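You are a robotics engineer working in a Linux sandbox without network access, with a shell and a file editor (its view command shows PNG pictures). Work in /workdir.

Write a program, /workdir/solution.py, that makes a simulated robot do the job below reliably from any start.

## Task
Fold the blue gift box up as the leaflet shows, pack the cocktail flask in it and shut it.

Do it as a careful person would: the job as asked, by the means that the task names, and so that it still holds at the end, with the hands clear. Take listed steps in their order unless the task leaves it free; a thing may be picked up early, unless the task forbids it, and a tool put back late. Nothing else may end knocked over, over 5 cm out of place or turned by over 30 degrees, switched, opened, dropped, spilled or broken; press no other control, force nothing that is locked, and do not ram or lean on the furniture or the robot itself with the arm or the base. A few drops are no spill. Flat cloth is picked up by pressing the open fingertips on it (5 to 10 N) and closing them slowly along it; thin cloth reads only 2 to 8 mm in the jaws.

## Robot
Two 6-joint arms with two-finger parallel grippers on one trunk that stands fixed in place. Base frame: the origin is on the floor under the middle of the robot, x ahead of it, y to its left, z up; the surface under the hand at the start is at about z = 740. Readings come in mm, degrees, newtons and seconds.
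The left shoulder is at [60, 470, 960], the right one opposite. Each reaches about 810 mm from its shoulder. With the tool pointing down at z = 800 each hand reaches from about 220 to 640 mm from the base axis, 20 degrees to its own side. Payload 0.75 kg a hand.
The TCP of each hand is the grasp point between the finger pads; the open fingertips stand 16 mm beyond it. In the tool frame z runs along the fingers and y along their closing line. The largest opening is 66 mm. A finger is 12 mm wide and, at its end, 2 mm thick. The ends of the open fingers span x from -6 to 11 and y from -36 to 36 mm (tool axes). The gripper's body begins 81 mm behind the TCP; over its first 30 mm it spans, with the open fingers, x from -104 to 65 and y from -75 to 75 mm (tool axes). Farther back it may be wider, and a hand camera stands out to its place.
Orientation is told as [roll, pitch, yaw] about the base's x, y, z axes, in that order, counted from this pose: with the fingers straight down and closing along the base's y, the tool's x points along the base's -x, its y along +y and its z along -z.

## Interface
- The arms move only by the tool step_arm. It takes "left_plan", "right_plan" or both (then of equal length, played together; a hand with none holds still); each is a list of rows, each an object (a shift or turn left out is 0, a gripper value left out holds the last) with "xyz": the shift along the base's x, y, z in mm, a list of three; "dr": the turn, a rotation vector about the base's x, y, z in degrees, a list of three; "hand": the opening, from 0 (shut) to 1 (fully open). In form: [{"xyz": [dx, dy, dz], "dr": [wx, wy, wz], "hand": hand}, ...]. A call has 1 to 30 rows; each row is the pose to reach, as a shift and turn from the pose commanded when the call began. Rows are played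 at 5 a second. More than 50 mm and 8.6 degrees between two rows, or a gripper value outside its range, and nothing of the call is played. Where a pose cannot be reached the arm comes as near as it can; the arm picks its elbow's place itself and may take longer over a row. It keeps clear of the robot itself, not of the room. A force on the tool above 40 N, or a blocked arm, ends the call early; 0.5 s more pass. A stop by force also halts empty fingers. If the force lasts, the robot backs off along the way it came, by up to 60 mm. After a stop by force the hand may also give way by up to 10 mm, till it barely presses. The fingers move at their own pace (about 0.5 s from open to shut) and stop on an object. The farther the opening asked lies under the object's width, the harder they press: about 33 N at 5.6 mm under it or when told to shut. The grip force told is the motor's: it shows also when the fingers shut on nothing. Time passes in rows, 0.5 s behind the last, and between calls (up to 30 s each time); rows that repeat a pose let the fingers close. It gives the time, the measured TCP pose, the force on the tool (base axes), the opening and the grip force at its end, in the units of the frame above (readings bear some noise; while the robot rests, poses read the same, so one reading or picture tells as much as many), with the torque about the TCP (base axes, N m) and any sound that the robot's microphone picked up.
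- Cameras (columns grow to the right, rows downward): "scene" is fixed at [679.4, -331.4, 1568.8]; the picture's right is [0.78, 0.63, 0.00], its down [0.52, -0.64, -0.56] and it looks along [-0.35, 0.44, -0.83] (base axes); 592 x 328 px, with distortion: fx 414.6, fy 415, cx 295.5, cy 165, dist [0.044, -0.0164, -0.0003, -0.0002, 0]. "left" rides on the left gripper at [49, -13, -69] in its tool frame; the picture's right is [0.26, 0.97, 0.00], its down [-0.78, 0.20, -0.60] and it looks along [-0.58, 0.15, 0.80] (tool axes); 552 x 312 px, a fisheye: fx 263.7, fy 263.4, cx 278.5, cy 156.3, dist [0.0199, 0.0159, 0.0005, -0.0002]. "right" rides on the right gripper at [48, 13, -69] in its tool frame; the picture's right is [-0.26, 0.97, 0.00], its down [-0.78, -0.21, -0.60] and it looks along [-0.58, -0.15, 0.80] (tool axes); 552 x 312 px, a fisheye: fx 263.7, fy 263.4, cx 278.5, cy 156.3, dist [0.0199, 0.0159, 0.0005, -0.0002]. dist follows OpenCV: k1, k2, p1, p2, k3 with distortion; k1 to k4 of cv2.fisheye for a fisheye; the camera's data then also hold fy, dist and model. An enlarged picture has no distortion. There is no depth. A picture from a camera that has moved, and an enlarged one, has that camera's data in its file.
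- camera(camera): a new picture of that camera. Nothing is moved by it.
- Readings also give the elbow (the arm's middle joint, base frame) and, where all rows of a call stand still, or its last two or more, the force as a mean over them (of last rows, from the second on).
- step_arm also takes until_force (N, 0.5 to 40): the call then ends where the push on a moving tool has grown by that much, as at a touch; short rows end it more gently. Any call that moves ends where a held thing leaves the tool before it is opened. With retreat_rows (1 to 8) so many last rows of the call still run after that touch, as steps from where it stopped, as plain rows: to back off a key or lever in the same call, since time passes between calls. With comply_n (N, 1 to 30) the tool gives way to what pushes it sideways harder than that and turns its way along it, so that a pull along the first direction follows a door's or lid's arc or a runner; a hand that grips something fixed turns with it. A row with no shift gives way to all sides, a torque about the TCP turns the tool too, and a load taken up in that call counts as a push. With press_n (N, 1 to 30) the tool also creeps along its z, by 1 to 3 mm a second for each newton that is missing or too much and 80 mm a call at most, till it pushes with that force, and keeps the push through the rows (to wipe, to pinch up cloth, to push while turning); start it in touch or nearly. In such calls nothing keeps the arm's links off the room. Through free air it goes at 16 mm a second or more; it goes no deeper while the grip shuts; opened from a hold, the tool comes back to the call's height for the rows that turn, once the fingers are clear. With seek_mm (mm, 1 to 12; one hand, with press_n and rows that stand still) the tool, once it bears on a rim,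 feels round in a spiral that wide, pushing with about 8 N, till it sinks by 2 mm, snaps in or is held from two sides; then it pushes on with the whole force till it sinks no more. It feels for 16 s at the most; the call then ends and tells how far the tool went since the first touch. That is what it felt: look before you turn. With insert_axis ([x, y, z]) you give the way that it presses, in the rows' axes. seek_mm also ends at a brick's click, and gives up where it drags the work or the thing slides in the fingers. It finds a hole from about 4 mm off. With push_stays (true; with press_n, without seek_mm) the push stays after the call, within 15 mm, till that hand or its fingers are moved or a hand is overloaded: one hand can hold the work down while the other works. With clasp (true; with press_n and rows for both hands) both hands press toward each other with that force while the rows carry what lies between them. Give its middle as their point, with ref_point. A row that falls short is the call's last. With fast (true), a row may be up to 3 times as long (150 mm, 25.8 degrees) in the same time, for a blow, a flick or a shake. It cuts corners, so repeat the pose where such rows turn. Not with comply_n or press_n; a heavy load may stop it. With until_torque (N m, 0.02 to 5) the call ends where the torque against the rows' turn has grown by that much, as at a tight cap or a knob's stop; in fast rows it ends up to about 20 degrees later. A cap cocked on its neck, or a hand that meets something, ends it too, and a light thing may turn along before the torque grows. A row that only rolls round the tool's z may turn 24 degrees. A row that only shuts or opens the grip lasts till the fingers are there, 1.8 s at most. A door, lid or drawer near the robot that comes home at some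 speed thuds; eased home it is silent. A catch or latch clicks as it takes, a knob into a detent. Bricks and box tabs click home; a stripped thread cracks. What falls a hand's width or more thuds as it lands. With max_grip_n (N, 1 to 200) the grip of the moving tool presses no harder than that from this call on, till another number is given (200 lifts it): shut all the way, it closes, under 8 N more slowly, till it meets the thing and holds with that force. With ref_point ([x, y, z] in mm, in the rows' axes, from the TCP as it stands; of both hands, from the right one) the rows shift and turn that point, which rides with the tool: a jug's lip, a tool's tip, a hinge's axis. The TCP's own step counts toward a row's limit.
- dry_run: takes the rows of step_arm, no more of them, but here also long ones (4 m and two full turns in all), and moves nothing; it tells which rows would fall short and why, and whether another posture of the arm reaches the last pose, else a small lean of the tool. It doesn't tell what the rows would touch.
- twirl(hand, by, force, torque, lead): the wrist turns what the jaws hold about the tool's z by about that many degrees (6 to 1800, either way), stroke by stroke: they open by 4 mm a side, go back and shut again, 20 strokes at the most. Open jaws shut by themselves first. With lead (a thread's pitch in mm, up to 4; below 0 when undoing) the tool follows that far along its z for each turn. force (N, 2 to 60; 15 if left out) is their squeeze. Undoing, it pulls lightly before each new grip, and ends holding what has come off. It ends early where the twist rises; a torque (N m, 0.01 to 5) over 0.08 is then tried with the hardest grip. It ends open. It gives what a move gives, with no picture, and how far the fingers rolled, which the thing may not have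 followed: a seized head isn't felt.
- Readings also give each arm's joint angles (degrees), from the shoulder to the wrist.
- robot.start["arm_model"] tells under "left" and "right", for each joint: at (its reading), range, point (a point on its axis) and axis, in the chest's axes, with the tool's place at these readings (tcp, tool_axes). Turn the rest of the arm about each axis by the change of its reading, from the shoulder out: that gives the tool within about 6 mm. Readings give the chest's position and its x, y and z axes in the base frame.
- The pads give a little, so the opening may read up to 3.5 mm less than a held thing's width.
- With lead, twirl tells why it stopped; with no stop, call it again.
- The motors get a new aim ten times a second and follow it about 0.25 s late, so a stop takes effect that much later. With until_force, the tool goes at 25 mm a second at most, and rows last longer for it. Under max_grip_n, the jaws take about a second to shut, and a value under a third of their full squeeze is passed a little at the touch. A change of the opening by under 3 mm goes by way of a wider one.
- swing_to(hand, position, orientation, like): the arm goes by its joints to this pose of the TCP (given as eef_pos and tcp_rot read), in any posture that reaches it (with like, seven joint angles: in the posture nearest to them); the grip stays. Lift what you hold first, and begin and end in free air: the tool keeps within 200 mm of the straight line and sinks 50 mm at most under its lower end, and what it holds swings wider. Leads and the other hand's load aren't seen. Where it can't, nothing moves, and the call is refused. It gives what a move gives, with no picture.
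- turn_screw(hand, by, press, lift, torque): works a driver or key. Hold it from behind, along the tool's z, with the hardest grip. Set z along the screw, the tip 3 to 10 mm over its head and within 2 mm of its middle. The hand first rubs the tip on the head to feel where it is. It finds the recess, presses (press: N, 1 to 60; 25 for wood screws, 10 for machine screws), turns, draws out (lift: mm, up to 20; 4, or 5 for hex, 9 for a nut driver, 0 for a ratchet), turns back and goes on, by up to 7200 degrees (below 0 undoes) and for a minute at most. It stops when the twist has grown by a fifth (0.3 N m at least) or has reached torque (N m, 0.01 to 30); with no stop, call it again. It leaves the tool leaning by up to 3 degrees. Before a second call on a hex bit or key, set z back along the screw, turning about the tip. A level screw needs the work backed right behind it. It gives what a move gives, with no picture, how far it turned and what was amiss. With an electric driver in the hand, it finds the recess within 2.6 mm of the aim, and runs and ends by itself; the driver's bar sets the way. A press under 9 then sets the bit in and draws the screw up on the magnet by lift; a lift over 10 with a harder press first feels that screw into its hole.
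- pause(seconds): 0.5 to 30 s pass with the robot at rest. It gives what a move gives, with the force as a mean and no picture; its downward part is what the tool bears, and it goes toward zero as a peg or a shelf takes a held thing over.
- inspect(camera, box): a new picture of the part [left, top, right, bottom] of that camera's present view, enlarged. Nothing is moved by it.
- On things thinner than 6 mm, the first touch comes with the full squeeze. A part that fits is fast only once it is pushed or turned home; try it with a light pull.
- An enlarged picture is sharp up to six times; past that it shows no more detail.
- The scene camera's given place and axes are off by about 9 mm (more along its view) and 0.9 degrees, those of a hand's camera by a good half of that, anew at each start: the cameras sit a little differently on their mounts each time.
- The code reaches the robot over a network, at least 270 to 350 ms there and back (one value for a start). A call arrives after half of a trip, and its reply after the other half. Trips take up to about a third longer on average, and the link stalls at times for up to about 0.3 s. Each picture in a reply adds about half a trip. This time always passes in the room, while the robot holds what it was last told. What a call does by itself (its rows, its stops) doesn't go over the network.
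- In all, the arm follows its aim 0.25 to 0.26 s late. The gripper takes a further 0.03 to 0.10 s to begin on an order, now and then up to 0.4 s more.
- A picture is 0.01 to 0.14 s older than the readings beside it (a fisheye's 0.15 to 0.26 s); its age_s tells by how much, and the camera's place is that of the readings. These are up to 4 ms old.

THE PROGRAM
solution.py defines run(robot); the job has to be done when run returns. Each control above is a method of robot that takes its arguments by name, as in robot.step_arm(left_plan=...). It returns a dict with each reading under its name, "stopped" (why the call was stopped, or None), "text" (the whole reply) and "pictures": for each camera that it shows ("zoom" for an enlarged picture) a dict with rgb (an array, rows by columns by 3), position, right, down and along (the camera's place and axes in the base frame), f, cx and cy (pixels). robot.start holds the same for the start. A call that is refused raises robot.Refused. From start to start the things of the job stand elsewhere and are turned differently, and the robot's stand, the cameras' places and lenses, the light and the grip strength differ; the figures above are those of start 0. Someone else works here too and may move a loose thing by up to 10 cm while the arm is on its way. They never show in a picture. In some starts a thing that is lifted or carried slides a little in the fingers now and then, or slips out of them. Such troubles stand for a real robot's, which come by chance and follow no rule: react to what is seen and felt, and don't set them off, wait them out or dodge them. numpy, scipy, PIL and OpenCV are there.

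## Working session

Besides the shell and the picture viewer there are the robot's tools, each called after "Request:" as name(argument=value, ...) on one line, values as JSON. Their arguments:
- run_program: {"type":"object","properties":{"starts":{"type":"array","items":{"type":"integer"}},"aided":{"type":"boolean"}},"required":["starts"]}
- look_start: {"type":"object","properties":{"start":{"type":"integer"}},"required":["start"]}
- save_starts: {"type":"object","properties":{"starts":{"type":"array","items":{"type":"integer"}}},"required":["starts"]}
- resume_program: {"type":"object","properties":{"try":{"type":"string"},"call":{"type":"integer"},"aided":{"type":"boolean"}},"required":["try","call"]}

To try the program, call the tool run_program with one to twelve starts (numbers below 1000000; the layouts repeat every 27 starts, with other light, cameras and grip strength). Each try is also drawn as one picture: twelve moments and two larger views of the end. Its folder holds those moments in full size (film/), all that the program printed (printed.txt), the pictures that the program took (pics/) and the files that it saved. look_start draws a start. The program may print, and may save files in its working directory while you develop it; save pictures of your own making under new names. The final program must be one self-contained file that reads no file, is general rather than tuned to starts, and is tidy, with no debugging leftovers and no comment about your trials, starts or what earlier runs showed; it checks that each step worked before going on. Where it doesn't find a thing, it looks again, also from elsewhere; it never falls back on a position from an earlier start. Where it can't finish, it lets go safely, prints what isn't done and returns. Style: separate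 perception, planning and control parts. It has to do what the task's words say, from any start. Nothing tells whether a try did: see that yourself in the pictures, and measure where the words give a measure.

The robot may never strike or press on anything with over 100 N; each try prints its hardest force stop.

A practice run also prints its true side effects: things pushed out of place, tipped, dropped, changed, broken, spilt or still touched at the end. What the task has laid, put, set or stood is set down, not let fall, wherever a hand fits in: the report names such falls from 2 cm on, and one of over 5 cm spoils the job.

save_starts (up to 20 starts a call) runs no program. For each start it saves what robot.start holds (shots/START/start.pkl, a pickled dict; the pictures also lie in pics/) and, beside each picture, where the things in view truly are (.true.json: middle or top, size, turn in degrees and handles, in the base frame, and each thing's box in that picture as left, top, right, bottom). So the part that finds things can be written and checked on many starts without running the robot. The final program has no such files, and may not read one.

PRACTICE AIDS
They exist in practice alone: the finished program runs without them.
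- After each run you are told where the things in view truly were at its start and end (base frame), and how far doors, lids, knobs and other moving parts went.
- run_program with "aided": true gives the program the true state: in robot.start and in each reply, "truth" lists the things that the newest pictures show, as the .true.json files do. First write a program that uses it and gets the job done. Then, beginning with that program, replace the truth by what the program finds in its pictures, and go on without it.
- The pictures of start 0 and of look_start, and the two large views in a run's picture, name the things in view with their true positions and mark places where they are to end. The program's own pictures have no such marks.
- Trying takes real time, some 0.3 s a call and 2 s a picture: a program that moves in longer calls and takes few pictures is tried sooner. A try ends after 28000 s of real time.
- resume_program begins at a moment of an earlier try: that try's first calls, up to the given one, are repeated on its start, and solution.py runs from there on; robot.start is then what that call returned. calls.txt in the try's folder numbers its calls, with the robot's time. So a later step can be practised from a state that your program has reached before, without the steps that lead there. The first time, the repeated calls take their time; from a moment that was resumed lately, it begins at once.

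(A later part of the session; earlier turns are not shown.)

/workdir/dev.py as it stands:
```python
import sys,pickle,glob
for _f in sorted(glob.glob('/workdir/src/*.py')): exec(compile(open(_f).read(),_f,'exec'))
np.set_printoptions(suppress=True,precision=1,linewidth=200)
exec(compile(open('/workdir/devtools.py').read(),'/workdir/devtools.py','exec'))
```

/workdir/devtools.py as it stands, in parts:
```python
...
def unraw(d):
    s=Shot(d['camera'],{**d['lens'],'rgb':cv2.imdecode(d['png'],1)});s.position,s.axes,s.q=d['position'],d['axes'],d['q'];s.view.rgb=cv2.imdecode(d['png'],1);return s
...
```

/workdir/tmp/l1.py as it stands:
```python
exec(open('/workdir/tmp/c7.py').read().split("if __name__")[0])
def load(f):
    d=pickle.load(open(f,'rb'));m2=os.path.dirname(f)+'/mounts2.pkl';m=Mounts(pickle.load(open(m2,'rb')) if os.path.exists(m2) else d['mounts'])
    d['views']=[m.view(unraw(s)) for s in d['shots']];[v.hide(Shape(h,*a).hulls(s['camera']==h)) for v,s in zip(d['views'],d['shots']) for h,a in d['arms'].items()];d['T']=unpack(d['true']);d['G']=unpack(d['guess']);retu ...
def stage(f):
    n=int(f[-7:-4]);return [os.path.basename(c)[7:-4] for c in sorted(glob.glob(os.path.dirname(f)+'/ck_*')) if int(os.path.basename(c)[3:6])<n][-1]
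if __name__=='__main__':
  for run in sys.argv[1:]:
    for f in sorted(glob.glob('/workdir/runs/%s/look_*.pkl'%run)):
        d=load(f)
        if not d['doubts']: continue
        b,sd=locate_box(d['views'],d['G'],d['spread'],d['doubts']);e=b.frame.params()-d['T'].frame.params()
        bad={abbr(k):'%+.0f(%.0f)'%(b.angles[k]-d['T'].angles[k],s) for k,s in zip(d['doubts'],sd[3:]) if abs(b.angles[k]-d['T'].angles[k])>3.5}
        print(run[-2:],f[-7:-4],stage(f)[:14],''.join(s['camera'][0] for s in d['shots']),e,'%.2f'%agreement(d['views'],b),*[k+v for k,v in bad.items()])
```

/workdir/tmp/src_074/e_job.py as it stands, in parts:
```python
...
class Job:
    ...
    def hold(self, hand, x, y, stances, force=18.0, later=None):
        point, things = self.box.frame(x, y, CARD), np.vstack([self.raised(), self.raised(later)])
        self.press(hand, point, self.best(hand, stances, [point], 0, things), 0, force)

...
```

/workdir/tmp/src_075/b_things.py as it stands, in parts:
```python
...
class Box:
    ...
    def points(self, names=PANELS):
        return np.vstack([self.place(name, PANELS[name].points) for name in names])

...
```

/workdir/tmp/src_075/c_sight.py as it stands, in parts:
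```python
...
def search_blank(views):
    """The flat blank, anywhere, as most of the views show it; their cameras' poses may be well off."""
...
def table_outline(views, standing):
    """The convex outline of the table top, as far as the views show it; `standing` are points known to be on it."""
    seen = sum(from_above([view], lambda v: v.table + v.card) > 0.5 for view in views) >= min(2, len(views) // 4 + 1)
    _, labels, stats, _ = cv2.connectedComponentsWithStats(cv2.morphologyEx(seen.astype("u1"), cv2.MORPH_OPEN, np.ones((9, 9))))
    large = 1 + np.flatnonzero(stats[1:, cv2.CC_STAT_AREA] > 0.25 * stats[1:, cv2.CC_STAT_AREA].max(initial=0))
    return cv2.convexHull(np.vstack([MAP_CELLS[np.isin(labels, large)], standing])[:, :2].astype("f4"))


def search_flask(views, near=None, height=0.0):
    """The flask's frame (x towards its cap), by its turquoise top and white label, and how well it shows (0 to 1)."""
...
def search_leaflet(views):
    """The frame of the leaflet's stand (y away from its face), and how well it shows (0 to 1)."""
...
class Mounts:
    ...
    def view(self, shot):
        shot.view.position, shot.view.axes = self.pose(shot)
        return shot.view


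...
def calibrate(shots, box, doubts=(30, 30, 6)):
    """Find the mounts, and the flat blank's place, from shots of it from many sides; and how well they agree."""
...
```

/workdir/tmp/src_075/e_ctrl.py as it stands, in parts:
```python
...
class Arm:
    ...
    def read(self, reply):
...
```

```bash
cd /workdir && ls runs/076_start14 | head -20; cat runs/076_start14/printed.txt | head -5; tail -3 runs/076_start14/calls.txt | cut -c1-160; for s in 0 7 10; do echo "## $s"; sed -n '/== shut_lid/,$p' runs/076_start$s/log.txt | grep -v '^  \|Traceback' | sed -n '/ off l/,$p' | grep -v 'LOOK\|start\|room' | sed 's/ F\[[^]]*\]//' | cut -c1-110 | head -14; done; echo; for s in 9 0 4 16 10 25 2 7 18 22; do echo "$s: $(sed -n '/== fold_wings/,/== shut_lid/p' runs/076_start$s/log.txt | grep -o '[lr]lw=[0-9]*\|LOOK [a-z]* \|[lr]lw[+-][0-9]*' | grep -v LOOK | tr '\n' ' ' | sed 's/[lr]lw=[0-9][0-9]\? \([lr]lw=[0-9]*\) \([lr]lw=[0-9]*\) \([lr]lw=[0-9]*\) \([lr]lw=[0-9]*\) \([lr]lw=[0-9]*\)/../' | cut -c1-260)"; done
```

```text
calls.txt
film
film.png
log.txt
pics
printed.txt
solution.py
45 106.8 s camera
46 112.8 s step_arm
47 113.1 s inspect
## 0
539 off l [-30.  29. 176.] e[ 2.8 -2.8  3.6] 0.9 g25.8 
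550 near l [ 18.   3. 167.] e[ 0.8 -0.6  1.3] 0.3 g47.8 
551 down l [  6.   2. 133.] e[-0.5  0.8 -1.9] 0.3 g48.0 l=20 tf=90 
552 down l [  2.   2. 120.] e[-2.7  0.   0.3] 0.4 g48.0 l=25 tf=101 
553 leaning l [ -6.   2. 107.] e[ 2.  -0.1  2.4] 0.6 g46.2 bw=92 l=32 tf=113 x=438 
554 leaning l [  3.   2. 100.] e[ 7.9  0.  13.4] 1.4 g48.0 l=24 tf=83 x=422 
555 entering l [ 2.  4. 86.] e[10.8  1.8 11.1] 1.1 g48.2 l=32 tf=64 
556 entered l [ 7.  4. 75.] e[16.6  2.4 12.2] 1.7 g48.8 riw=88 rwt=91 
557 loose l [24.  5. 72.] e[7.9 2.5 3.2] 1.4 g48.0 l=8 tf=84 x=389 y=54 
558 shut l [28.  3. 77.] e[13.1  0.9 16.8] 2.8 g48.2 l=-2 
559 held l [28.  3. 77.] e[12.6  0.8 16.9] 2.8 g48.0 
560 off l [34.  5. 87.] e[0. 0. 0.] 0.0 g47.2 l=1 tf=70 x=377 y=57 t=5 stopped in row 7 (left hand): the held 
561 off l [ 36.  15. 120.] e[-3.9 -3.7 -9.4] 0.7 g47.2 tf=53 t=3 
<run_path>.Trouble: the lid did not stay shut
## 7
541 off l [-10.  15. 143.] e[-27.8  27.4 -30.8] 14.4 g25.8 Q[  0.  -5.   5. -12. -11.  15.] tf=33 l=23 x=382 y
551 near l [ 23.   6. 180.] e[2.4 3.5 1.3] 0.2 g47.5 
552 down l [ -1.   4. 135.] e[-1.2  3.5  4.2] 0.5 g47.8 tf=66 l=30 
553 down l [ -6.   4. 118.] e[-5.   4.1  2.2] 0.5 g48.0 tf=94 
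554 leaning l [ -6.   6. 119.] e[0. 0. 0.] 0.0 g48.0 tf=96 stopped in row 2 (left hand): the held thing left t
555 leaning l [ -7.   3. 111.] e[7.6 2.7 8.2] 1.2 g48.2 tf=108 
556 leaning l [ -8.   3. 105.] e[ 7.9 -0.5 18.5] 4.4 g49.0 Q[  3.  -3.   0. -11.  -1.  14.] tf=106 x=374 y=87 
557 entering l [ -8.   3. 100.] e[11.6 -0.7 25.1] 6.8 g52.0 Q[  5.  -4.  -1. -23.  -3.  28.] rlw=74 tf=59 
558 entered l [16. 13. 64.] e[-18.5   8.8   1.2] 10.2 g50.2 Q[  2.  -3.   1. -25.  -5.  28.] tf=81 x=319 y=75 
559 loose l [22. 13. 68.] e[0. 0. 0.] 0.0 g48.0 rlw=76 tf=85 l=18 x=316 y=70 h=10 stopped in row 6 (left hand)
560 loose l [36. 15. 68.] e[ 6.8  3.3 -0.5] 2.9 g48.0 l=25 x=319 t=16 
561 shut l [45. 16. 68.] e[22.   2.7  7.5] 5.1 g48.8 Q[ 0. -1. -1.  6. -1. -4.] l=30 x=324 t=30 
562 held l [46. 15. 67.] e[21.6  2.5  7.1] 4.9 g48.5 Q[ 0. -1. -1.  6. -1. -5.] 
563 off l [40. 19. 80.] e[0. 0. 0.] 0.0 g47.2 tf=75 l=12 x=318 y=68 h=12 t=13 stopped in row 7 (left hand): th
## 10
553 off l [-31.  30. 173.] e[ 0.6 -1.   0.7] 0.5 g25.8 
564 near l [ 15.   3. 168.] e[1.1 0.1 1.1] 0.3 g47.8 
565 down l [  2.   2. 129.] e[-0.5  0.3 -3.6] 0.5 g48.0 tf=90 l=23 
566 down l [ -1.   1. 114.] e[-1.9 -0.9 -3.7] 0.3 g46.5 tf=106 l=27 
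567 leaning l [-12.   1. 104.] e[ 1.1 -0.6 -0.1] 0.2 g47.5 l=38 
568 leaning l [-23.   1.  86.] e[ 0.9 -0.9 -0.1] 0.6 g47.8 l=52 rlw=88 
569 entering l [-29.   0.  74.] e[ 0.1 -1.3 -0.2] 0.4 g47.5 l=62 
570 entered l [-34.  -2.  63.] e[-2.5 -3.7 -0.7] 0.6 g47.5 tf=100 l=72 
571 loose l [-36.   0.  65.] e[ 1.4  0.4 -3.7] 1.0 g47.2 tf=95 l=80 
572 shut l [-36.   3.  58.] e[ 2.7  3.2 -2.2] 1.1 g46.0 tf=88 l=91 
573 held l [-36.   3.  58.] e[ 2.6  3.1 -2. ] 1.1 g46.5 
574 off l [-24.  22. 127.] e[ 3.2  0.5 -2.5] 0.5 g47.0 
END DONE

9: .. rlw=118 rlw=137 rlw=172 rlw=132 rlw=80 rlw+14 rlw+14 rlw+14 rlw+14 llw=12 llw=23 llw=33 llw=65 llw=85 llw=101 llw=105 llw=131 llw=172 llw=134 llw=99 llw-0 rlw+14 rlw+14 
0: .. rlw=116 rlw=135 rlw=172 rlw=133 rlw=80 rlw+5 llw=12 llw=22 llw=33 llw=57 llw=82 llw=97 llw=101 llw=128 llw=172 llw=134 llw=100 llw-1 
4: .. rlw=115 rlw=136 rlw=172 rlw=135 rlw=103 rlw+1 llw=14 llw=26 llw=40 llw=70 llw=90 llw=105 llw=108 llw=134 llw=172 llw=138 llw=99 llw-0 
16: .. rlw=119 rlw=138 rlw=172 rlw=130 rlw=79 rlw-0 rlw=82 rlw=91 rlw=101 rlw=112 rlw=122 rlw=139 rlw=172 rlw=131 rlw=82 rlw-0 rlw=91 rlw=101 rlw=112 rlw=122 rlw=139 rlw=172 rlw=131 rlw=83 rlw-0 
10: .. rlw=117 rlw=138 rlw=172 rlw=131 rlw=79 rlw+4 rlw=83 rlw=94 rlw=104 rlw=114 rlw=124 rlw=141 rlw=172 rlw=132 rlw=83 rlw+4 llw=13 llw=22 llw=31 llw=58 llw=83 llw=99 llw=102 llw=131 llw=172 llw=136 llw=100 llw-1 
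25: .. rlw=111 rlw=135 rlw=172 rlw=128 rlw=80 rlw+1 rlw=84 rlw=92 rlw=94 rlw=105 rlw=115 rlw=135 rlw=172 rlw=122 rlw=82 rlw+1 rlw=92 rlw=103 rlw=113 rlw=122 rlw=140 rlw=172 rlw=129 rlw=83 rlw+1 
2: .. rlw=121 rlw=138 rlw=172 rlw=128 rlw=74 rlw+2 rlw=83 rlw=93 rlw=102 rlw=111 rlw=121 rlw=138 rlw=172 rlw=127 rlw=82 rlw+0 rlw=84 rlw=94 rlw=104 rlw=114 rlw=124 rlw=140 rlw=172 rlw=131 rlw=83 rlw-0 
7: .. rlw=118 rlw=136 rlw=171 rlw=127 rlw=76 rlw+11 llw=13 llw=28 llw=36 llw=68 llw=81 llw=94 llw=118 llw=172 llw=127 llw=100 llw-1 
18: .. rlw=112 rlw=133 rlw=172 rlw=126 rlw=79 rlw-0 rlw=90 rlw=94 rlw=96 rlw=98 rlw=101 rlw=114 rlw=110 rlw=98 rlw-0 llw=12 llw=23 llw=38 llw=68 llw=89 llw=104 llw=110 llw=139 llw=172 llw=138 llw=103 llw-0 
22: .. rlw=118 rlw=137 rlw=172 rlw=133 rlw=80 rlw+1 rlw=82 rlw=92 rlw=102 rlw=112 rlw=121 rlw=138 rlw=172 rlw=130 rlw=83 rlw+0 rlw=92 rlw=102 rlw=112 rlw=121 rlw=139 rlw=172 rlw=132 rlw=82 rlw+0 
```

```bash
cd /workdir && for s in 9 4; do echo "## $s"; sed -n '/== fold_wings/,/== shut_lid/p' runs/076_start$s/log.txt | grep -A14 -m1 'narrow' | sed 's/ F\[[^]]*\]//' | cut -c1-120 | sed -n '1,8p';  sed -n '/== fold_wings/,/== shut_lid/p' runs/076_start$s/log.txt | grep room | tr '\n' ';'; echo; done; sed -n '/== fold_wings/,/== shut_lid/p' runs/076_start9/log.txt | grep -A7 'narrow l' | sed 's/ F\[[^]]*\]//' | cut -c1-120; grep -n -A8 'def wing_task\|def tuck_task\|def lid_task' src/d3_tasks.py | grep -v '^[0-9]*-$' | cut -c1-200; grep -n 'wing' src/b_things.py
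```

```text
## 9
418 narrow r [ 51. -70.  98.] e[3.5 1.7 0.8] 0.8 g26.0 l=-2 rlw=118 x=434 
419 in r [ 49. -56.  99.] e[0.5 2.4 1.4] 0.5 g26.3 rlw=137 
420 squeezed r [ 53. -56.  99.] e[2.9 1.5 1.3] 0.7 g5.0 lwt=86 l=3 rlw=172 
421 held r [ 53. -56.  99.] e[3.  1.7 1.3] 0.7 g5.0 
422 free r [ 47. -49.  99.] e[-3.7  8.4  1.6] 0.8 g42.0 liw=94 l=0 rlw=132 t=0 
423 off r [  52. -135.  118.] e[ 0.8 -0.7 -0.3] 0.5 g41.4 rlw=80 y=54 
427 LOOK slr [0.4 1.2 0.2] fw+0 bw-2 l+3 rlw+14 0.6s  
434 LOOK slr [ 0.2  0.2 -0.1] fw+1 bw-1 l+1 rlw+14 0.4s  
396 (-19, 180) room 5  ;409 (58, 90) room 5  ;434 (-25, 180) room 3  ;447 (50, 90) room 5  ;
## 4
509 narrow r [ 51. -71. 100.] e[3.4 1.4 2.4] 0.6 g25.7 l=-2 rlw=115 
510 in r [ 49. -57.  99.] e[0.1 1.6 1.6] 0.5 g25.9 l=0 rlw=136 liw=96 y=23 
511 squeezed r [ 54. -57.  99.] e[2.7 1.3 1.4] 0.6 g5.4 l=4 rlw=172 
512 held r [ 54. -57.  99.] e[2.8 1.4 1.4] 0.6 g5.4 
513 free r [ 54. -57.  98.] e[2.5 0.6 0.7] 0.3 g41.6 l=0 rlw=135 t=0 
514 off r [  52. -136.  118.] e[ 1.  -0.5 -0.6] 0.4 g41.6 rlw=103 
518 LOOK slr [0.2 0.7 0.3] fw+0 bw-1 l+1 rlw+1 0.7s  
525 LOOK slr [-0.   0.1  0. ] fw+0 bw-1 l+1 0.4s  
487 (-19, 180) room 5  ;500 (58, 90) room -6  ;525 (-25, 180) room 3  ;538 (50, 90) room 5  ;
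456 narrow l [ 47.  74. 100.] e[ 4.2 -1.3  2.7] 1.1 g25.5 l=-3 llw=105 x=436 h=2 
457 in l [44. 59. 99.] e[-0.7 -2.7  1.7] 0.8 g25.8 llw=131 
458 squeezed l [49. 59. 99.] e[ 2.2 -1.9  1.6] 1.1 g4.2 riw=90 l=2 llw=172 
459 held l [49. 59. 99.] e[ 2.4 -1.9  1.6] 1.1 g4.2 rwt=91 
460 free l [46. 55. 99.] e[-0.8 -5.8  1.3] 0.8 g42.3 l=0 llw=134 t=0 
461 off l [ 46. 136. 123.] e[ 0.6  0.6 -0.7] 0.3 g42.3 llw=99 
465 LOOK slr [ 0.6 -0.1  0.3] fw+0 bw-0 l+0 llw-0 rlw+14 0.5s  
472 LOOK slr [ 0.   0.2 -0.1] fw+0 bw+0 l-0 rlw+14 0.4s  
81:def wing_task(hand):
82-    return Task(hand, lambda *arguments: Wing(*arguments).plan(), product((50, 58, 44, 66), (90, -90)), ["lid"], 4)
85:def tuck_task(hand):
86-    return Task(hand, tuck_plan, product((24, 30, 18, 36), (-1,)), ["tuck", "lid"], 2)
89:def lid_task(hand):
90-    return Task(hand, lambda *arguments: Corner(*arguments).plan(), product((18, 22, 14, 26)), ["lid", "tuck", "front"], 6)
93-def flap_angles(side, *angles):
94-    return dict(zip(flap_of(side), angles))
97-BACK_UP = {"back wall": 78}
53:    wing = [(104.8, 77.3), (106, 84), (110, 91), (116, 98.5), (124.5, 105.5), (147.5, 118.5), (181, 118.5),
61:        add("lid wing", "lid", 164, 77.3, 41.2, wing)
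```

```bash
cd /workdir
free -m; cat /sys/fs/cgroup/memory.max /sys/fs/cgroup/memory.peak /sys/fs/cgroup/memory.events 2>/dev/null | tr '\n' ' '; dmesg 2>/dev/null | tail -3; sed -n '/== clear_table/,$p' runs/076_start5/log.txt | grep -v '^  \|Traceback' | sed 's/stopped in row.*the force/STOP/' | cut -c1-130 | head -24; sed -n '/^def press_plan/,/^class Pinch/p' src/d2_plans.py; sed -n '/^def slide_path/,/^def flask_grip/p' src/d3_tasks.py
```

```text
               total        used        free      shared  buff/cache   available
Mem:            3984         319        3718          13         140        3665
Swap:              0           0           0
== clear_table call 47 t=112
47 places [array([322.,  95.,   4.]), array([445.,  77., -15.]), array([410.,  95.,  -3.]), array([405.,  70.,   0.]), array([400.
57 FLASK [ 349.6 -240.4   49. ] err [0.6 2.6 1. ]  
== raise_wall_back call 57 t=144
58 (0, -186, (0, 30, 90), 66.0, 16) room 5  
61 LOOK sr [0.2 0.1 0. ]  0.3s  
62 start l [  -0. -157.   68.] e[-0.5 -0.4  0.4] 0.2 F[7. 0. 2.] g66.0 
63 near l [   1. -189.   15.] e[ 1.3 -2.8 -1.1] 0.2 F[10. -0.  3.] g66.0 
64 touch l [  -0. -189.    7.] e[-1.  -2.9  2.2] 1.2 F[-8. -1. 19.] g66.0 
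65 dragged l [  -0. -189.    8.] e[0. 0. 0.] 0.0 F[-9.  1.  2.] g65.8 x=439 y=77 h=140 STOP on the tool passed its limit at 40 N (
68 slid to [322.  95.   4.] l [   0. -189.    8.] e[0.3 0.1 0.6] 0.3 F[ 5. -1.  6.] g66.0 
74 agreeing 0.20  
77 agreeing 0.12  
80 LOOK slr [-0.1  0.3 -0. ]  4.6s  
80 (0, -186, (0, 30, 90), 66.0, 16) room 5  
83 LOOK sr [-0.   0.1 -0. ]  0.2s  
84 start l [   0. -157.   66.] e[ 0.1 -0.8 -1.5] 0.4 F[14. -1.  3.] g66.0 
85 near l [   0. -187.   15.] e[ 0.5 -0.8 -1.7] 0.4 F[13.  1.  3.] g66.0 
86 touch l [  -0. -187.    8.] e[-0.9 -0.6  2.3] 1.1 F[-10.  -2.  20.] g66.0 
87 dragged l [  -1. -187.    8.] e[0. 0. 0.] 0.0 F[-9.  1.  2.] g65.8 x=436 y=79 h=137 STOP on the tool passed its limit at 40 N (
90 slid to [322.  95.   4.] l [  -0. -186.    8.] e[ 0.2 -0.1  0.5] 0.3 F[ 4. -0.  7.] g65.8 
96 agreeing 0.19  
99 agreeing 0.21  
102 LOOK slr [0.2 0.  0.1]  4.2s  
def press_plan(box, hand, x, y, pose, gap, force):
    """Set the fingertips on the card and press."""
    axes = stance(box.frame, *pose)
    point = box.frame(x, y, CARD + 4.5 * np.hypot(*axes[:2, 2]))
    return [("start", [Way(point + 10 * UP - 60 * axes[:, 2], axes, gap)]), ("near", [Way(point + 11 * UP, axes)]),
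            ("touch", [Way(point, axes, rows=2), Way(point, axes, push=-force * UP, rest=True, rows=2)])]


class Pinch:
def slide_path(box, target, world):
    """Frames from the box's place to the target that keep it on the table and off the other things."""
    start, end = box.frame.params(), target.params()
    end[2] = start[2] + wrap(end[2] - start[2])
    count = int(max(abs(end[2] - start[2]) / 6, np.linalg.norm((end - start)[:2]) / 20)) + 2
    least = min(world.room_for(box), world.room_for(box.changed(frame=target))) - 1

    def path(bow):
        return [Frame(*(start + f * (end - start) + sind(180 * f) ** 0.5 * vec(*bow, 0))) for f in np.linspace(0, 0.99999, count + 2 * any(bow))]

    bows = [(0, 0)] + [(r * cosd(a), r * sind(a)) for r in (20, 40, 60, 90) for a in range(0, 360, 45)]
    return path(first_best(bows, lambda bow: min(world.room_for(box.changed(frame=f)) for f in path(bow)) - least)[0])


def slide_move(box, path, world):
    """The hand, and the option of press_plan, that take the box farthest along the path; and how many frames that is."""
    spots = [(0, 186, MAX_GAP)] + [(77, 80, 42.0)] * int(box.angles["back wall"] < 10)
    best = None, None, 1
    for (x, y, gap), (hand, side), lean, azimuth in product(spots, product(HANDS, (1, -1)), (0, 15, -15, 30, -30, -42), (90, -90)):
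        option, count = (x, side * y, (0, lean, azimuth), gap, 16), 0
        for frame in path:
            there = box.changed(frame=frame)
            if (world.support([frame(x + dx, side * y, 0) for dx in (-50, 50)]) < 10 or
                    plan_room(hand, press_plan(there, hand, *option), np.vstack([there.raised(), world.points])) < 3):
                break
            count += 1
        if count > best[2] * (1.5 if gap < MAX_GAP else 1):
            best = hand, option, count
        if best[2] == len(path):
            break
    return best


def flask_grip(hand, flask, things):
```

```bash
cd /workdir && grep -h 'stopped' runs/076_start5/log.txt | head -1 | sed 's/.*stopped/stopped/' | cut -c1-330; for s in 9 0 16 25 7 5; do echo "$s: $(grep 'passed its limit' runs/076_start$s/log.txt | sed 's/^\([0-9]* [a-z ]*\)\[.*stopped in row \([0-9]*\) (\([a-z]*\).*/\1row\2 \3/' | tr '\n' ';')"; done; for s in 0 14 4 10 25 2 7; do echo "$s: $(grep -h -B1 'dragged' runs/076_start$s/log.txt | grep -v '^--' | sed 's/^\([0-9]* [a-z]* [lr]\) \[[^]]*\] e\[ *\([^]]*\)\] [0-9.]* F\[ *\([^]]*\)\].*/\1 e\2 F\3/' | tr -s ' ' | tr '\n' ';' | cut -c1-330)"; done; cat > tmp/mem.py <<'E'
exec(open('/workdir/dev.py').read())
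import resource
def m(t): print(t,resource.getrusage(resource.RUSAGE_SELF).ru_maxrss//1024,'MB',round(time.process_time(),1))
m('import');d=pickle.load(open('runs/075_start14/cal.pkl','rb'));shots=[unraw(s) for s in d['shots']];m('shots')
b=search_blank([s.view for s in shots]);m('search');r=calibrate(shots,b);m('cal');v=[r[0].view(s) for s in shots]
search_leaflet(v[:3]+v[3::3]);m('leaf');search_flask(v);m('flask');table_outline(v,r[1].points(['base']));m('table')
E
OMP_NUM_THREADS=1 python3 tmp/mem.py
```

```text
stopped in row 4 (left hand): the force on the tool passed its limit at 40 N (the readings are from after the stop); the commanded pose is now the measured one
9: 118 dragged l row3 left;
0: 75 dragged l row2 left;92 dragged l row3 left;109 dragged l row4 left;
16: 122 dragged l row4 left;139 dragged l row3 left;156 dragged l row3 left;
25: 184 dragged l row3 left;
7: 56 dragged l row4 left;72 dragged l row4 left;88 dragged l row4 left;
5: 65 dragged l row4 left;87 dragged l row4 left;109 dragged l row5 left;131 dragged l row4 left;153 dragged l row4 left;175 dragged l row4 left;197 dragged l row5 left;
0: 74 touch l e-2.2 1.9 1.4 F-10. 8. 33.;75 dragged l e0. 0. 0. F3. -3. 4.;91 touch l e-3.5 1.2 1.7 F-5. 3. 22.;92 dragged l e0. 0. 0. F6. -5. -1.;108 touch l e0.1 1.5 1.7 F0. 1. 26.;109 dragged l e0. 0. 0. F2. -4. 2.;126 touch l e-4.8 2.6 1.7 F-10. 6. 24.;127 dragged l e6.2 13.6 0. F-8. 15. 28.;186 touch l e-1.3 0.8 1.6 F-4. 3. 22
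14: 
4: 105 touch l e1.1 -0.6 1.7 F-1. 3. 16.;106 dragged l e28.4 8.3 0.1 F8. -11. 10.;120 touch l e-0.3 -0.9 1.8 F2. -10. 17.;121 dragged l e8.6 6.4 -0.4 F-5. 18. 26.;179 touch r e-0.5 -1.7 1.2 F-6. -7. 18.;180 dragged r e-22.6 22.3 0.3 F-12. -0. 20.;196 touch l e-0.5 -0.1 1.6 F1. -0. 22.;197 dragged l e-7. -8.2 0.6 F-14. -0. 23.;
10: 89 touch l e3.5 -0.9 1.6 F-0. -2. 18.;90 dragged l e48.2 6.1 0.6 F6. 6. 20.;105 touch l e1.3 -1.4 1.8 F0. -0. 17.;106 dragged l e24.4 4.4 -0.1 F2. 9. 19.;121 touch l e-1.3 2.4 1.1 F-3. 5. 21.;122 dragged l e-5.1 2.2 -0.3 F-15. 11. 26.;181 touch l e-2.1 1.2 1.1 F-6. 4. 22.;182 dragged l e-3.7 -6.9 -0.3 F-15. -1. 22.;
25: 105 touch l e0.9 -0.9 -0.6 F-1. -2. 18.;106 dragged l e-15.1 -5.4 -0.6 F-6. -7. 12.;122 touch l e-0.1 1.1 1.2 F-1. 3. 17.;123 dragged l e-7.6 3.1 -0.4 F-15. 8. 29.;183 touch l e-0.3 -0.4 0.9 F-1. -1. 18.;184 dragged l e0. 0. 0. F7. -4. -0.;200 touch l e-1.5 0.7 1. F-1. -1. 15.;201 dragged l e-6.1 -4.8 -0.6 F-16. 1. 22.;
2: 68 touch l e2. -2.2 2. F-1. -4. 15.;69 dragged l e33.6 8.6 0.3 F8. -8. 11.;84 touch l e-1.6 1.2 0.4 F-2. 2. 17.;85 dragged l e-3.6 6.7 0.1 F-11. 12. 31.;144 touch l e0.2 1.2 0.2 F0. -1. 12.;145 dragged l e-3.3 -9. -0.2 F-14. -1. 22.;
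7: 55 touch l e1.1 -1.7 1.6 F-2. -3. 18.;56 dragged l e0. 0. 0. F-4. -6. 4.;71 touch l e0.6 -2. 1.9 F-1. -2. 18.;72 dragged l e0. 0. 0. F-1. -4. 2.;87 touch l e0.4 -1.3 1.8 F-0. -0. 18.;88 dragged l e0. 0. 0. F-3. -7. 3.;103 touch l e2.3 -1.7 1.6 F3. 4. 18.;104 dragged l e43.4 2.1 0.1 F7. 10. 19.;120 touch l e-0.6 2.4 0.7 F-2. 7. 2
import 95 MB 0.5
shots 319 MB 1.1
search 449 MB 6.7
cal 449 MB 9.8
leaf 449 MB 12.1
flask 449 MB 13.4
table 449 MB 13.4
```

```bash
cd /workdir && sed -n '/^class View/,/^def /p' src/c_sight.py | head -75; cat tmp/l2.py | head -20; python3 tmp/l2.py 076_start9:427 076_start7:$(sed -n '/== fold_wings/,$p' runs/076_start7/log.txt | grep -m1 'rlw+11' | cut -d' ' -f1)
```

```text
class View:
    """A picture, what its pixels show, and the pose of its camera."""

    def __init__(self, picture):
        self.lens = {key: value for key, value in picture.items() if key != "rgb"}
        u, _, v = np.linalg.svd(np.stack([picture["right"], picture["down"], picture["along"]], 1))
        self.position, self.axes = np.asarray(picture["position"], float), u @ v
        red, green, blue = np.moveaxis(cv2.GaussianBlur(picture["rgb"].astype("f4"), (0, 0), 0.8), 2, 0)
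        total = red + green + blue + 25
        self.light = np.log(total)
        self.cool = 1.5 * (blue - red) / total
        bright = smooth_step(total / np.percentile(total, 92), 0.30, 0.42)
        tinted = (green - red) / np.maximum(blue - red, 1)
        self.card = (smooth_step(self.cool, 0.10, 0.20) * smooth_step(tinted, 0.12, 0.25)
                     * smooth_step(tinted, 0.85, 0.75))
        self.turquoise = smooth_step((green - red) / total, 0.10, 0.15) * smooth_step(tinted, 0.8, 0.95) * bright
        wood = np.median(np.r_[self.cool[(self.cool < -0.1) & (bright > 0.5)], -0.2])
        self.table = smooth_step(self.cool, 0.4 * wood, 0.6 * wood) * smooth_step(total / np.percentile(total, 92), 0.22, 0.3)
        self.pale = bright * smooth_step(self.cool, 0.12, 0.07) * (1 - self.table)
        self.evidence = self.card - self.table
        self.coarse = cv2.resize(self.evidence, None, fx=0.5, fy=0.5, interpolation=cv2.INTER_AREA)
        other = np.maximum.reduce([self.table, self.pale, self.turquoise])
        self.free = np.ones(total.shape, "f4")
        self.layers = np.dstack([self.light, 2.5 * self.cool, 1 - other, self.free]).astype("f4")

    def hide(self, bodies):
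        """Leave out the pixels that these convex bodies cover."""
        for corners in bodies:
            if np.all((corners - self.position) @ self.axes[:, 2] > 5):
                cv2.fillConvexPoly(self.free, cv2.convexHull(np.clip(self.project(corners), -3000, 3000).astype(np.int32)), 0)
        self.layers[..., 3] = self.free

    def project(self, points, pose=None):
        position, axes = pose or (self.position, self.axes)
        local = (points - position) @ axes
        x, y, z = local[..., 0], local[..., 1], local[..., 2]
        lens, k = self.lens, self.lens.get("dist")
        if lens.get("model") == "fisheye":
            radius = np.hypot(x, y) + 1e-9
            t = np.minimum(np.arctan2(radius, z), 1.5)
            scale = t * (1 + t ** 2 * (k[0] + t ** 2 * (k[1] + t ** 2 * (k[2] + t ** 2 * k[3])))) / radius
        else:
            scale = 1 / np.maximum(z, 1.0)
            if k is not None:
                r = np.minimum((x * x + y * y) * scale ** 2, 1.5)
                scale = scale * (1 + r * (k[0] + r * (k[1] + r * k[4])))
        return np.stack([lens["cx"] + lens["f"] * scale * x, lens["cy"] + lens.get("fy", lens["f"]) * scale * y], -1)

    def inside(self, pixels, margin=0):
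        return np.all((pixels >= margin) & (pixels < np.array(self.card.shape[::-1]) - 1 - margin), axis=-1)

    def sample(self, image, points):
        pixels = self.project(points)
        index = np.clip(pixels + 0.5, 0, np.array(image.shape[::-1]) - 1).astype(int)
        return image[index[..., 1], index[..., 0]] * self.inside(pixels)

    def overlap(self, box):
        """Square millimetres of card, less those of table, that the box's outline covers."""
        mask = np.zeros(self.coarse.shape, np.uint8)
        for name, panel in PANELS.items():
            ring = np.clip(self.project(box.place(name, panel.ring)), -2000, 2000)
            cv2.fillPoly(mask, [np.round(4 * ring - 2).astype(np.int32)], 1, shift=3)
        pixel = 2 * np.linalg.norm(box.frame.origin - self.position) / self.lens["f"]
        return float(cv2.sumElems(mask * self.coarse)[0]) * pixel ** 2


def search_frames(parts, middle, spread, count=8000):
exec(open('/workdir/tmp/l1.py').read().rsplit("if __name__",1)[0])
def crop(v,T,boxes,size=(520,330)):
    px=v.project(T.points());px=px[v.inside(px,-30)]
    if len(px)<5: px=np.array([[0,0],v.card.shape[::-1]])
    lo,hi=px.min(0)-12,px.max(0)+12;k=min(size[0]/(hi-lo)[0],size[1]/(hi-lo)[1],4);c=(lo+hi)/2;M=np.array([[k,0,size[0]/2-k*c[0]],[0,k,size[1]/2-k*c[1]]])
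    img=cv2.warpAffine((v.rgb+(1-v.free[...,None])*(0,25,0)).clip(0,255).astype('u1'),M,size,flags=cv2.INTER_CUBIC);img=(255*(img/255)**.7).astype('u1')
    for b,col in boxes:
        P=np.vstack([b.place(n,p.rim) for n,p in PANELS.items()]);vis=b.first_hit(v.position,P)>1-5/np.linalg.norm(P-v.position,axis=1)
        for p in v.project(P[vis])*k+M[:,2]: cv2.circle(img,(int(p[0]*8),int(p[1]*8)),6,col,-1,cv2.LINE_AA,3)
    return img
if __name__=='__main__':
    rows=[]
    for a in sys.argv[1:]:
        d=load('/workdir/runs/%s/look_%s.pkl'%tuple(a.split(':')));b=locate_box(d['views'],d['G'],d['spread'],d['doubts'])[0]
        ims=[crop(v,d['T'],[(d['T'],(255,255,0)),(b,(255,0,0))]) for v in d['views']];rows.append(np.hstack(ims+[0*ims[0]]*(3-len(ims))))
    cv2.imwrite('/workdir/tmp/m.png',np.vstack(rows)[:,:,::-1])
```

View /workdir/tmp/m.png

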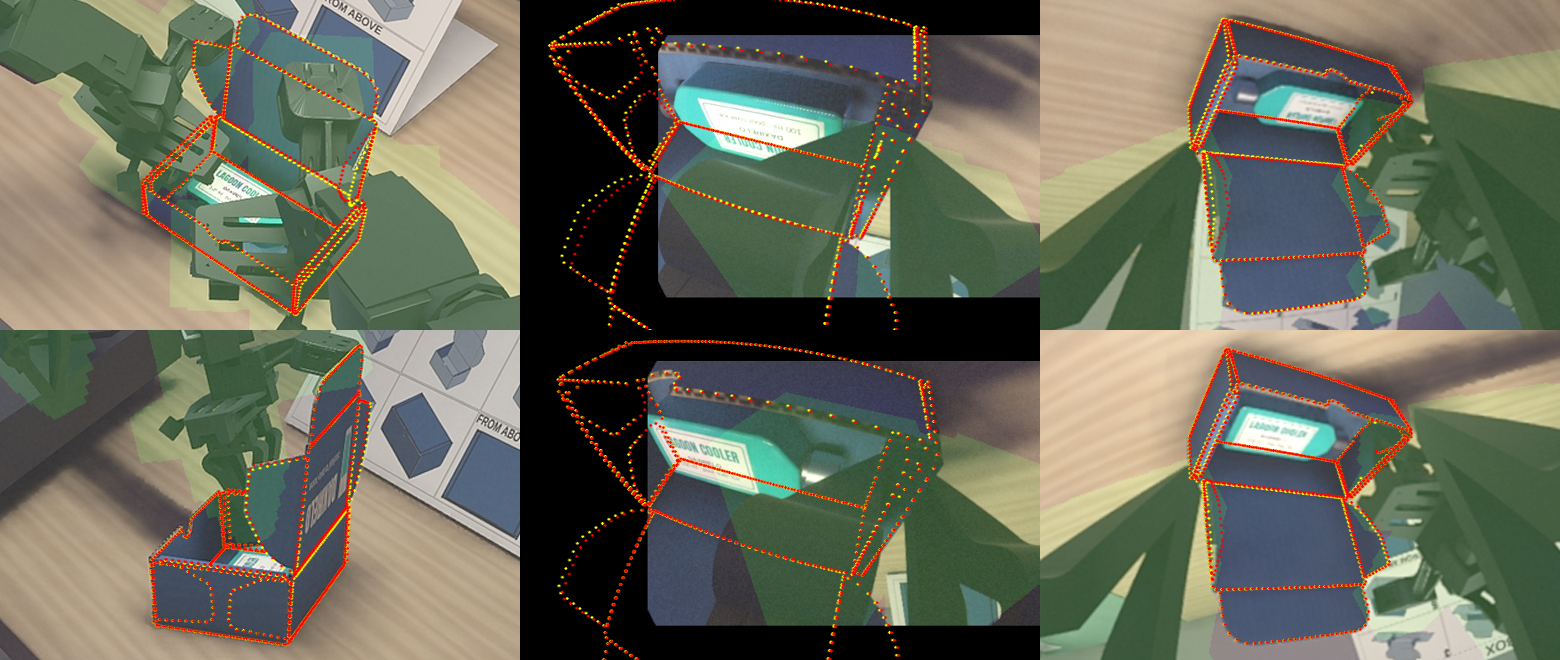

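```bash
cd /workdir && sed -n '/^def watch_way/,/^def survey_ways/p' src/d3_tasks.py | head -32; sed -n '/^def search_frames/,/^def search_leaflet/p' src/c_sight.py | head -48; sed -n '/^def scan_crease/,/^class Eyes/p' src/c_sight.py; cat tmp/sub.py; grep -n '\.light\|\.cool\|\.evidence\|\.pale\|\.turquoise\|\.table\b\|\.card\b' src/*.py | grep -v 'self\.' | cut -c1-170
```

```text
def watch_way(hand, target, things, distance=400.0, azimuth=100.0):
    """A pose, on the hand's own side and out of the way, from which its camera sees the target."""
    def room(way):
        q = posture(hand, way.tip, way.axes)
        if q is None:
            return NO_ROOM
        shape = Shape(hand, q, MAX_GAP)
        return min(joint_room(q) - 10, shape.distance_to_robot() - 35, shape.distance(things) - 40, 0.0)

    options = product((0, -50, 50), (38, 48, 60), (0, 15, -15, 30, 45), (0, 40, -40))
    return first_best((view_way(hand, target, SIDE[hand] * (azimuth + a), e, distance + d, roll) for d, e, a, roll in options), room)[0]


def survey_ways(hand, target, things, other, count=9):
def search_frames(parts, middle, spread, count=8000):
    """The frame, within `spread` of `middle`, in which points show what they should, and its score.

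    Each part is (view, image, points): the image tells how well each pixel suits these points."""
    def score(poses):
        c, s = cosd(poses[:, 2:]), sind(poses[:, 2:])
        total = np.zeros(len(poses))
        for view, image, points in parts:
            x, y, z = points.T
            world = np.stack([poses[:, :1] + c * x - s * y, poses[:, 1:2] + s * x + c * y, 0 * c + TABLE_Z + z], -1)
            total += view.sample(image, world.astype("f4")).mean(1)
        return total

    rng = np.random.default_rng(0)
    poses = middle + spread * rng.uniform(-1, 1, (count, 3))
    for keep, size in ((100, 20), (60, 12), (30, 7), (15, 4), (10, 2), (10, 1)):
        best = poses[np.argsort(-score(poses))[:keep]]
        poses = np.vstack([best, np.repeat(best, 900 // keep, 0) + size * vec(1, 1, 0.6) * rng.normal(size=(900 // keep * keep, 3))])
    scores = score(poses)
    order = np.argsort(-scores)[:20]
    mean = poses[order[0]] + np.median(wrap(poses[order] - poses[order[0]]), 0)
    return Frame(mean[0], mean[1], wrap(mean[2])), float(scores[order[0]])


def search_box(views, box, spread):
    points = box.changed(frame=Frame(0, 0, 0)).points() - TABLE_Z * UP
    parts = [(view, view.evidence, points[::5]) for view in views]
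    return box.changed(frame=search_frames(parts, box.frame.params(), vec(*spread))[0])


def search_blank(views):
    """The flat blank, anywhere, as most of the views show it; their cameras' poses may be well off."""
    points = Box(Frame(0, 0, 0)).points()[::5] - TABLE_Z * UP
    found = [search_frames([(view, view.evidence, points)], vec(350, 100, 0), vec(200, 250, 180), 5000) for view in views]
    poses, weights = np.array([frame.params() for frame, _ in found]), np.maximum([score for _, score in found], 0.01) ** 3
    apart = poses - poses[:, None]
    apart[..., 2] = wrap(apart[..., 2])
    votes = weights * np.all(np.abs(apart) < (110, 110, 16), axis=2)
    best = np.argmax(votes.sum(1) + 0.1 * weights)
    return Box(Frame(*(poses[best] + votes[best] @ apart[best] / votes[best].sum())))


def from_above(views, image, z=0.0):
    """A map of the work area, a cell for each of MAP_CELLS: the most that any view's image shows there."""
    return np.max([view.sample(image(view), MAP_CELLS + (TABLE_Z + z) * UP) for view in views], 0).astype("f4")


def table_outline(views, standing):
def scan_crease(views, box, name, expected, doubt):
    """The angle, of all that a crease can have, that the views support best."""
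    def score(angle):
        state = box.changed({name: angle})
        return (Match(views, state, 8).support(4.5) + sum(view.overlap(state) for view in views) / 300
                - min(((angle - expected) / doubt) ** 2 / 2, 4))

    low, high = next(limits for word, limits in CREASE_LIMITS.items() if word in name)
    return max([box.angles[name], *np.arange(low, high + 1, 6 if name in ("lid", "back wall") else 10)], key=score)


def locate_box(views, guess, spread, loose):
    """The box as the views show it, and how well. It is known to `spread` (mm, mm, degrees), its creases to `loose`."""
    poses, doubts = [(view.position, view.axes) for view in views], np.r_[spread, list(loose.values())]

    def fitted(box, radii, search):
        def model(numbers):
            return box.changed({name: box.angles[name] + turned for name, turned in zip(loose, numbers[3:])},
                               Frame(*(box.frame.params() + numbers[:3]))), poses

        numbers, match = fit_edges(views, model, doubts, radii, search)
        return model(numbers)[0], match.agreement()

    box = search_box(views, guess, 2 * vec(*spread)) if spread[0] > 12 else guess
    unknown = [name for name, doubt in loose.items() if doubt > 8]
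    if unknown:
        box = fitted(box, (22, 12), 2)[0]
        for name in unknown:
            box = box.changed({name: scan_crease(views, box, name, guess.angles[name], loose[name])})
        box = guess.changed({name: box.angles[name] for name in unknown}, box.frame)
    return fitted(box, (20, 13, 8, 4, 3), 3)


class Eyes:
def sub(f,a,b,n=1):
    f='/workdir/'+f;s=open(f).read();assert a in s,(f,a);open(f,'w').write(s.replace(a,b) if n==0 else s.replace(a,b,n))
def between(f,a,b,new):
    f='/workdir/'+f;s=open(f).read();i=s.index(a);k=s.index(b,i+1) if b else len(s);open(f,'w').write(s[:i]+new+s[k:])
src/c_sight.py:106:    parts = [(view, view.evidence, points[::5]) for view in views]
src/c_sight.py:113:    found = [search_frames([(view, view.evidence, points)], vec(350, 100, 0), vec(200, 250, 180), 5000) for view in views]
src/c_sight.py:129:    seen = sum(from_above([view], lambda v: v.table + v.card) > 0.5 for view in views) >= min(2, len(views) // 4 + 1)
src/c_sight.py:139:        turquoise = from_above(views, lambda v: v.turquoise, top)
src/c_sight.py:147:        parts += [(view, view.turquoise - 0.3 * view.table, rim),
src/c_sight.py:148:                  (view, 0.4 * (view.pale + 0.4 * view.turquoise - view.table), label),
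src/c_sight.py:149:                  (view, -0.5 * (view.turquoise + 0.6 * view.pale), beside)]
src/c_sight.py:151:    return frame, max(view.sample(view.turquoise, frame(rim)).mean() for view in views)
src/c_sight.py:166:        parts += [(view, view.evidence, drawings), (view, view.pale - view.table - view.card, paper),
src/c_sight.py:167:                  (view, view.table - view.pale, around)]
src/c_sight.py:170:    return frame, max(min(view.sample(view.card, frame(drawings)).mean(), view.sample(view.pale, frame(paper)).mean())
src/c_sight.py:407:        pixels, size = view.project(points), vec(*view.card.shape[::-1])
```

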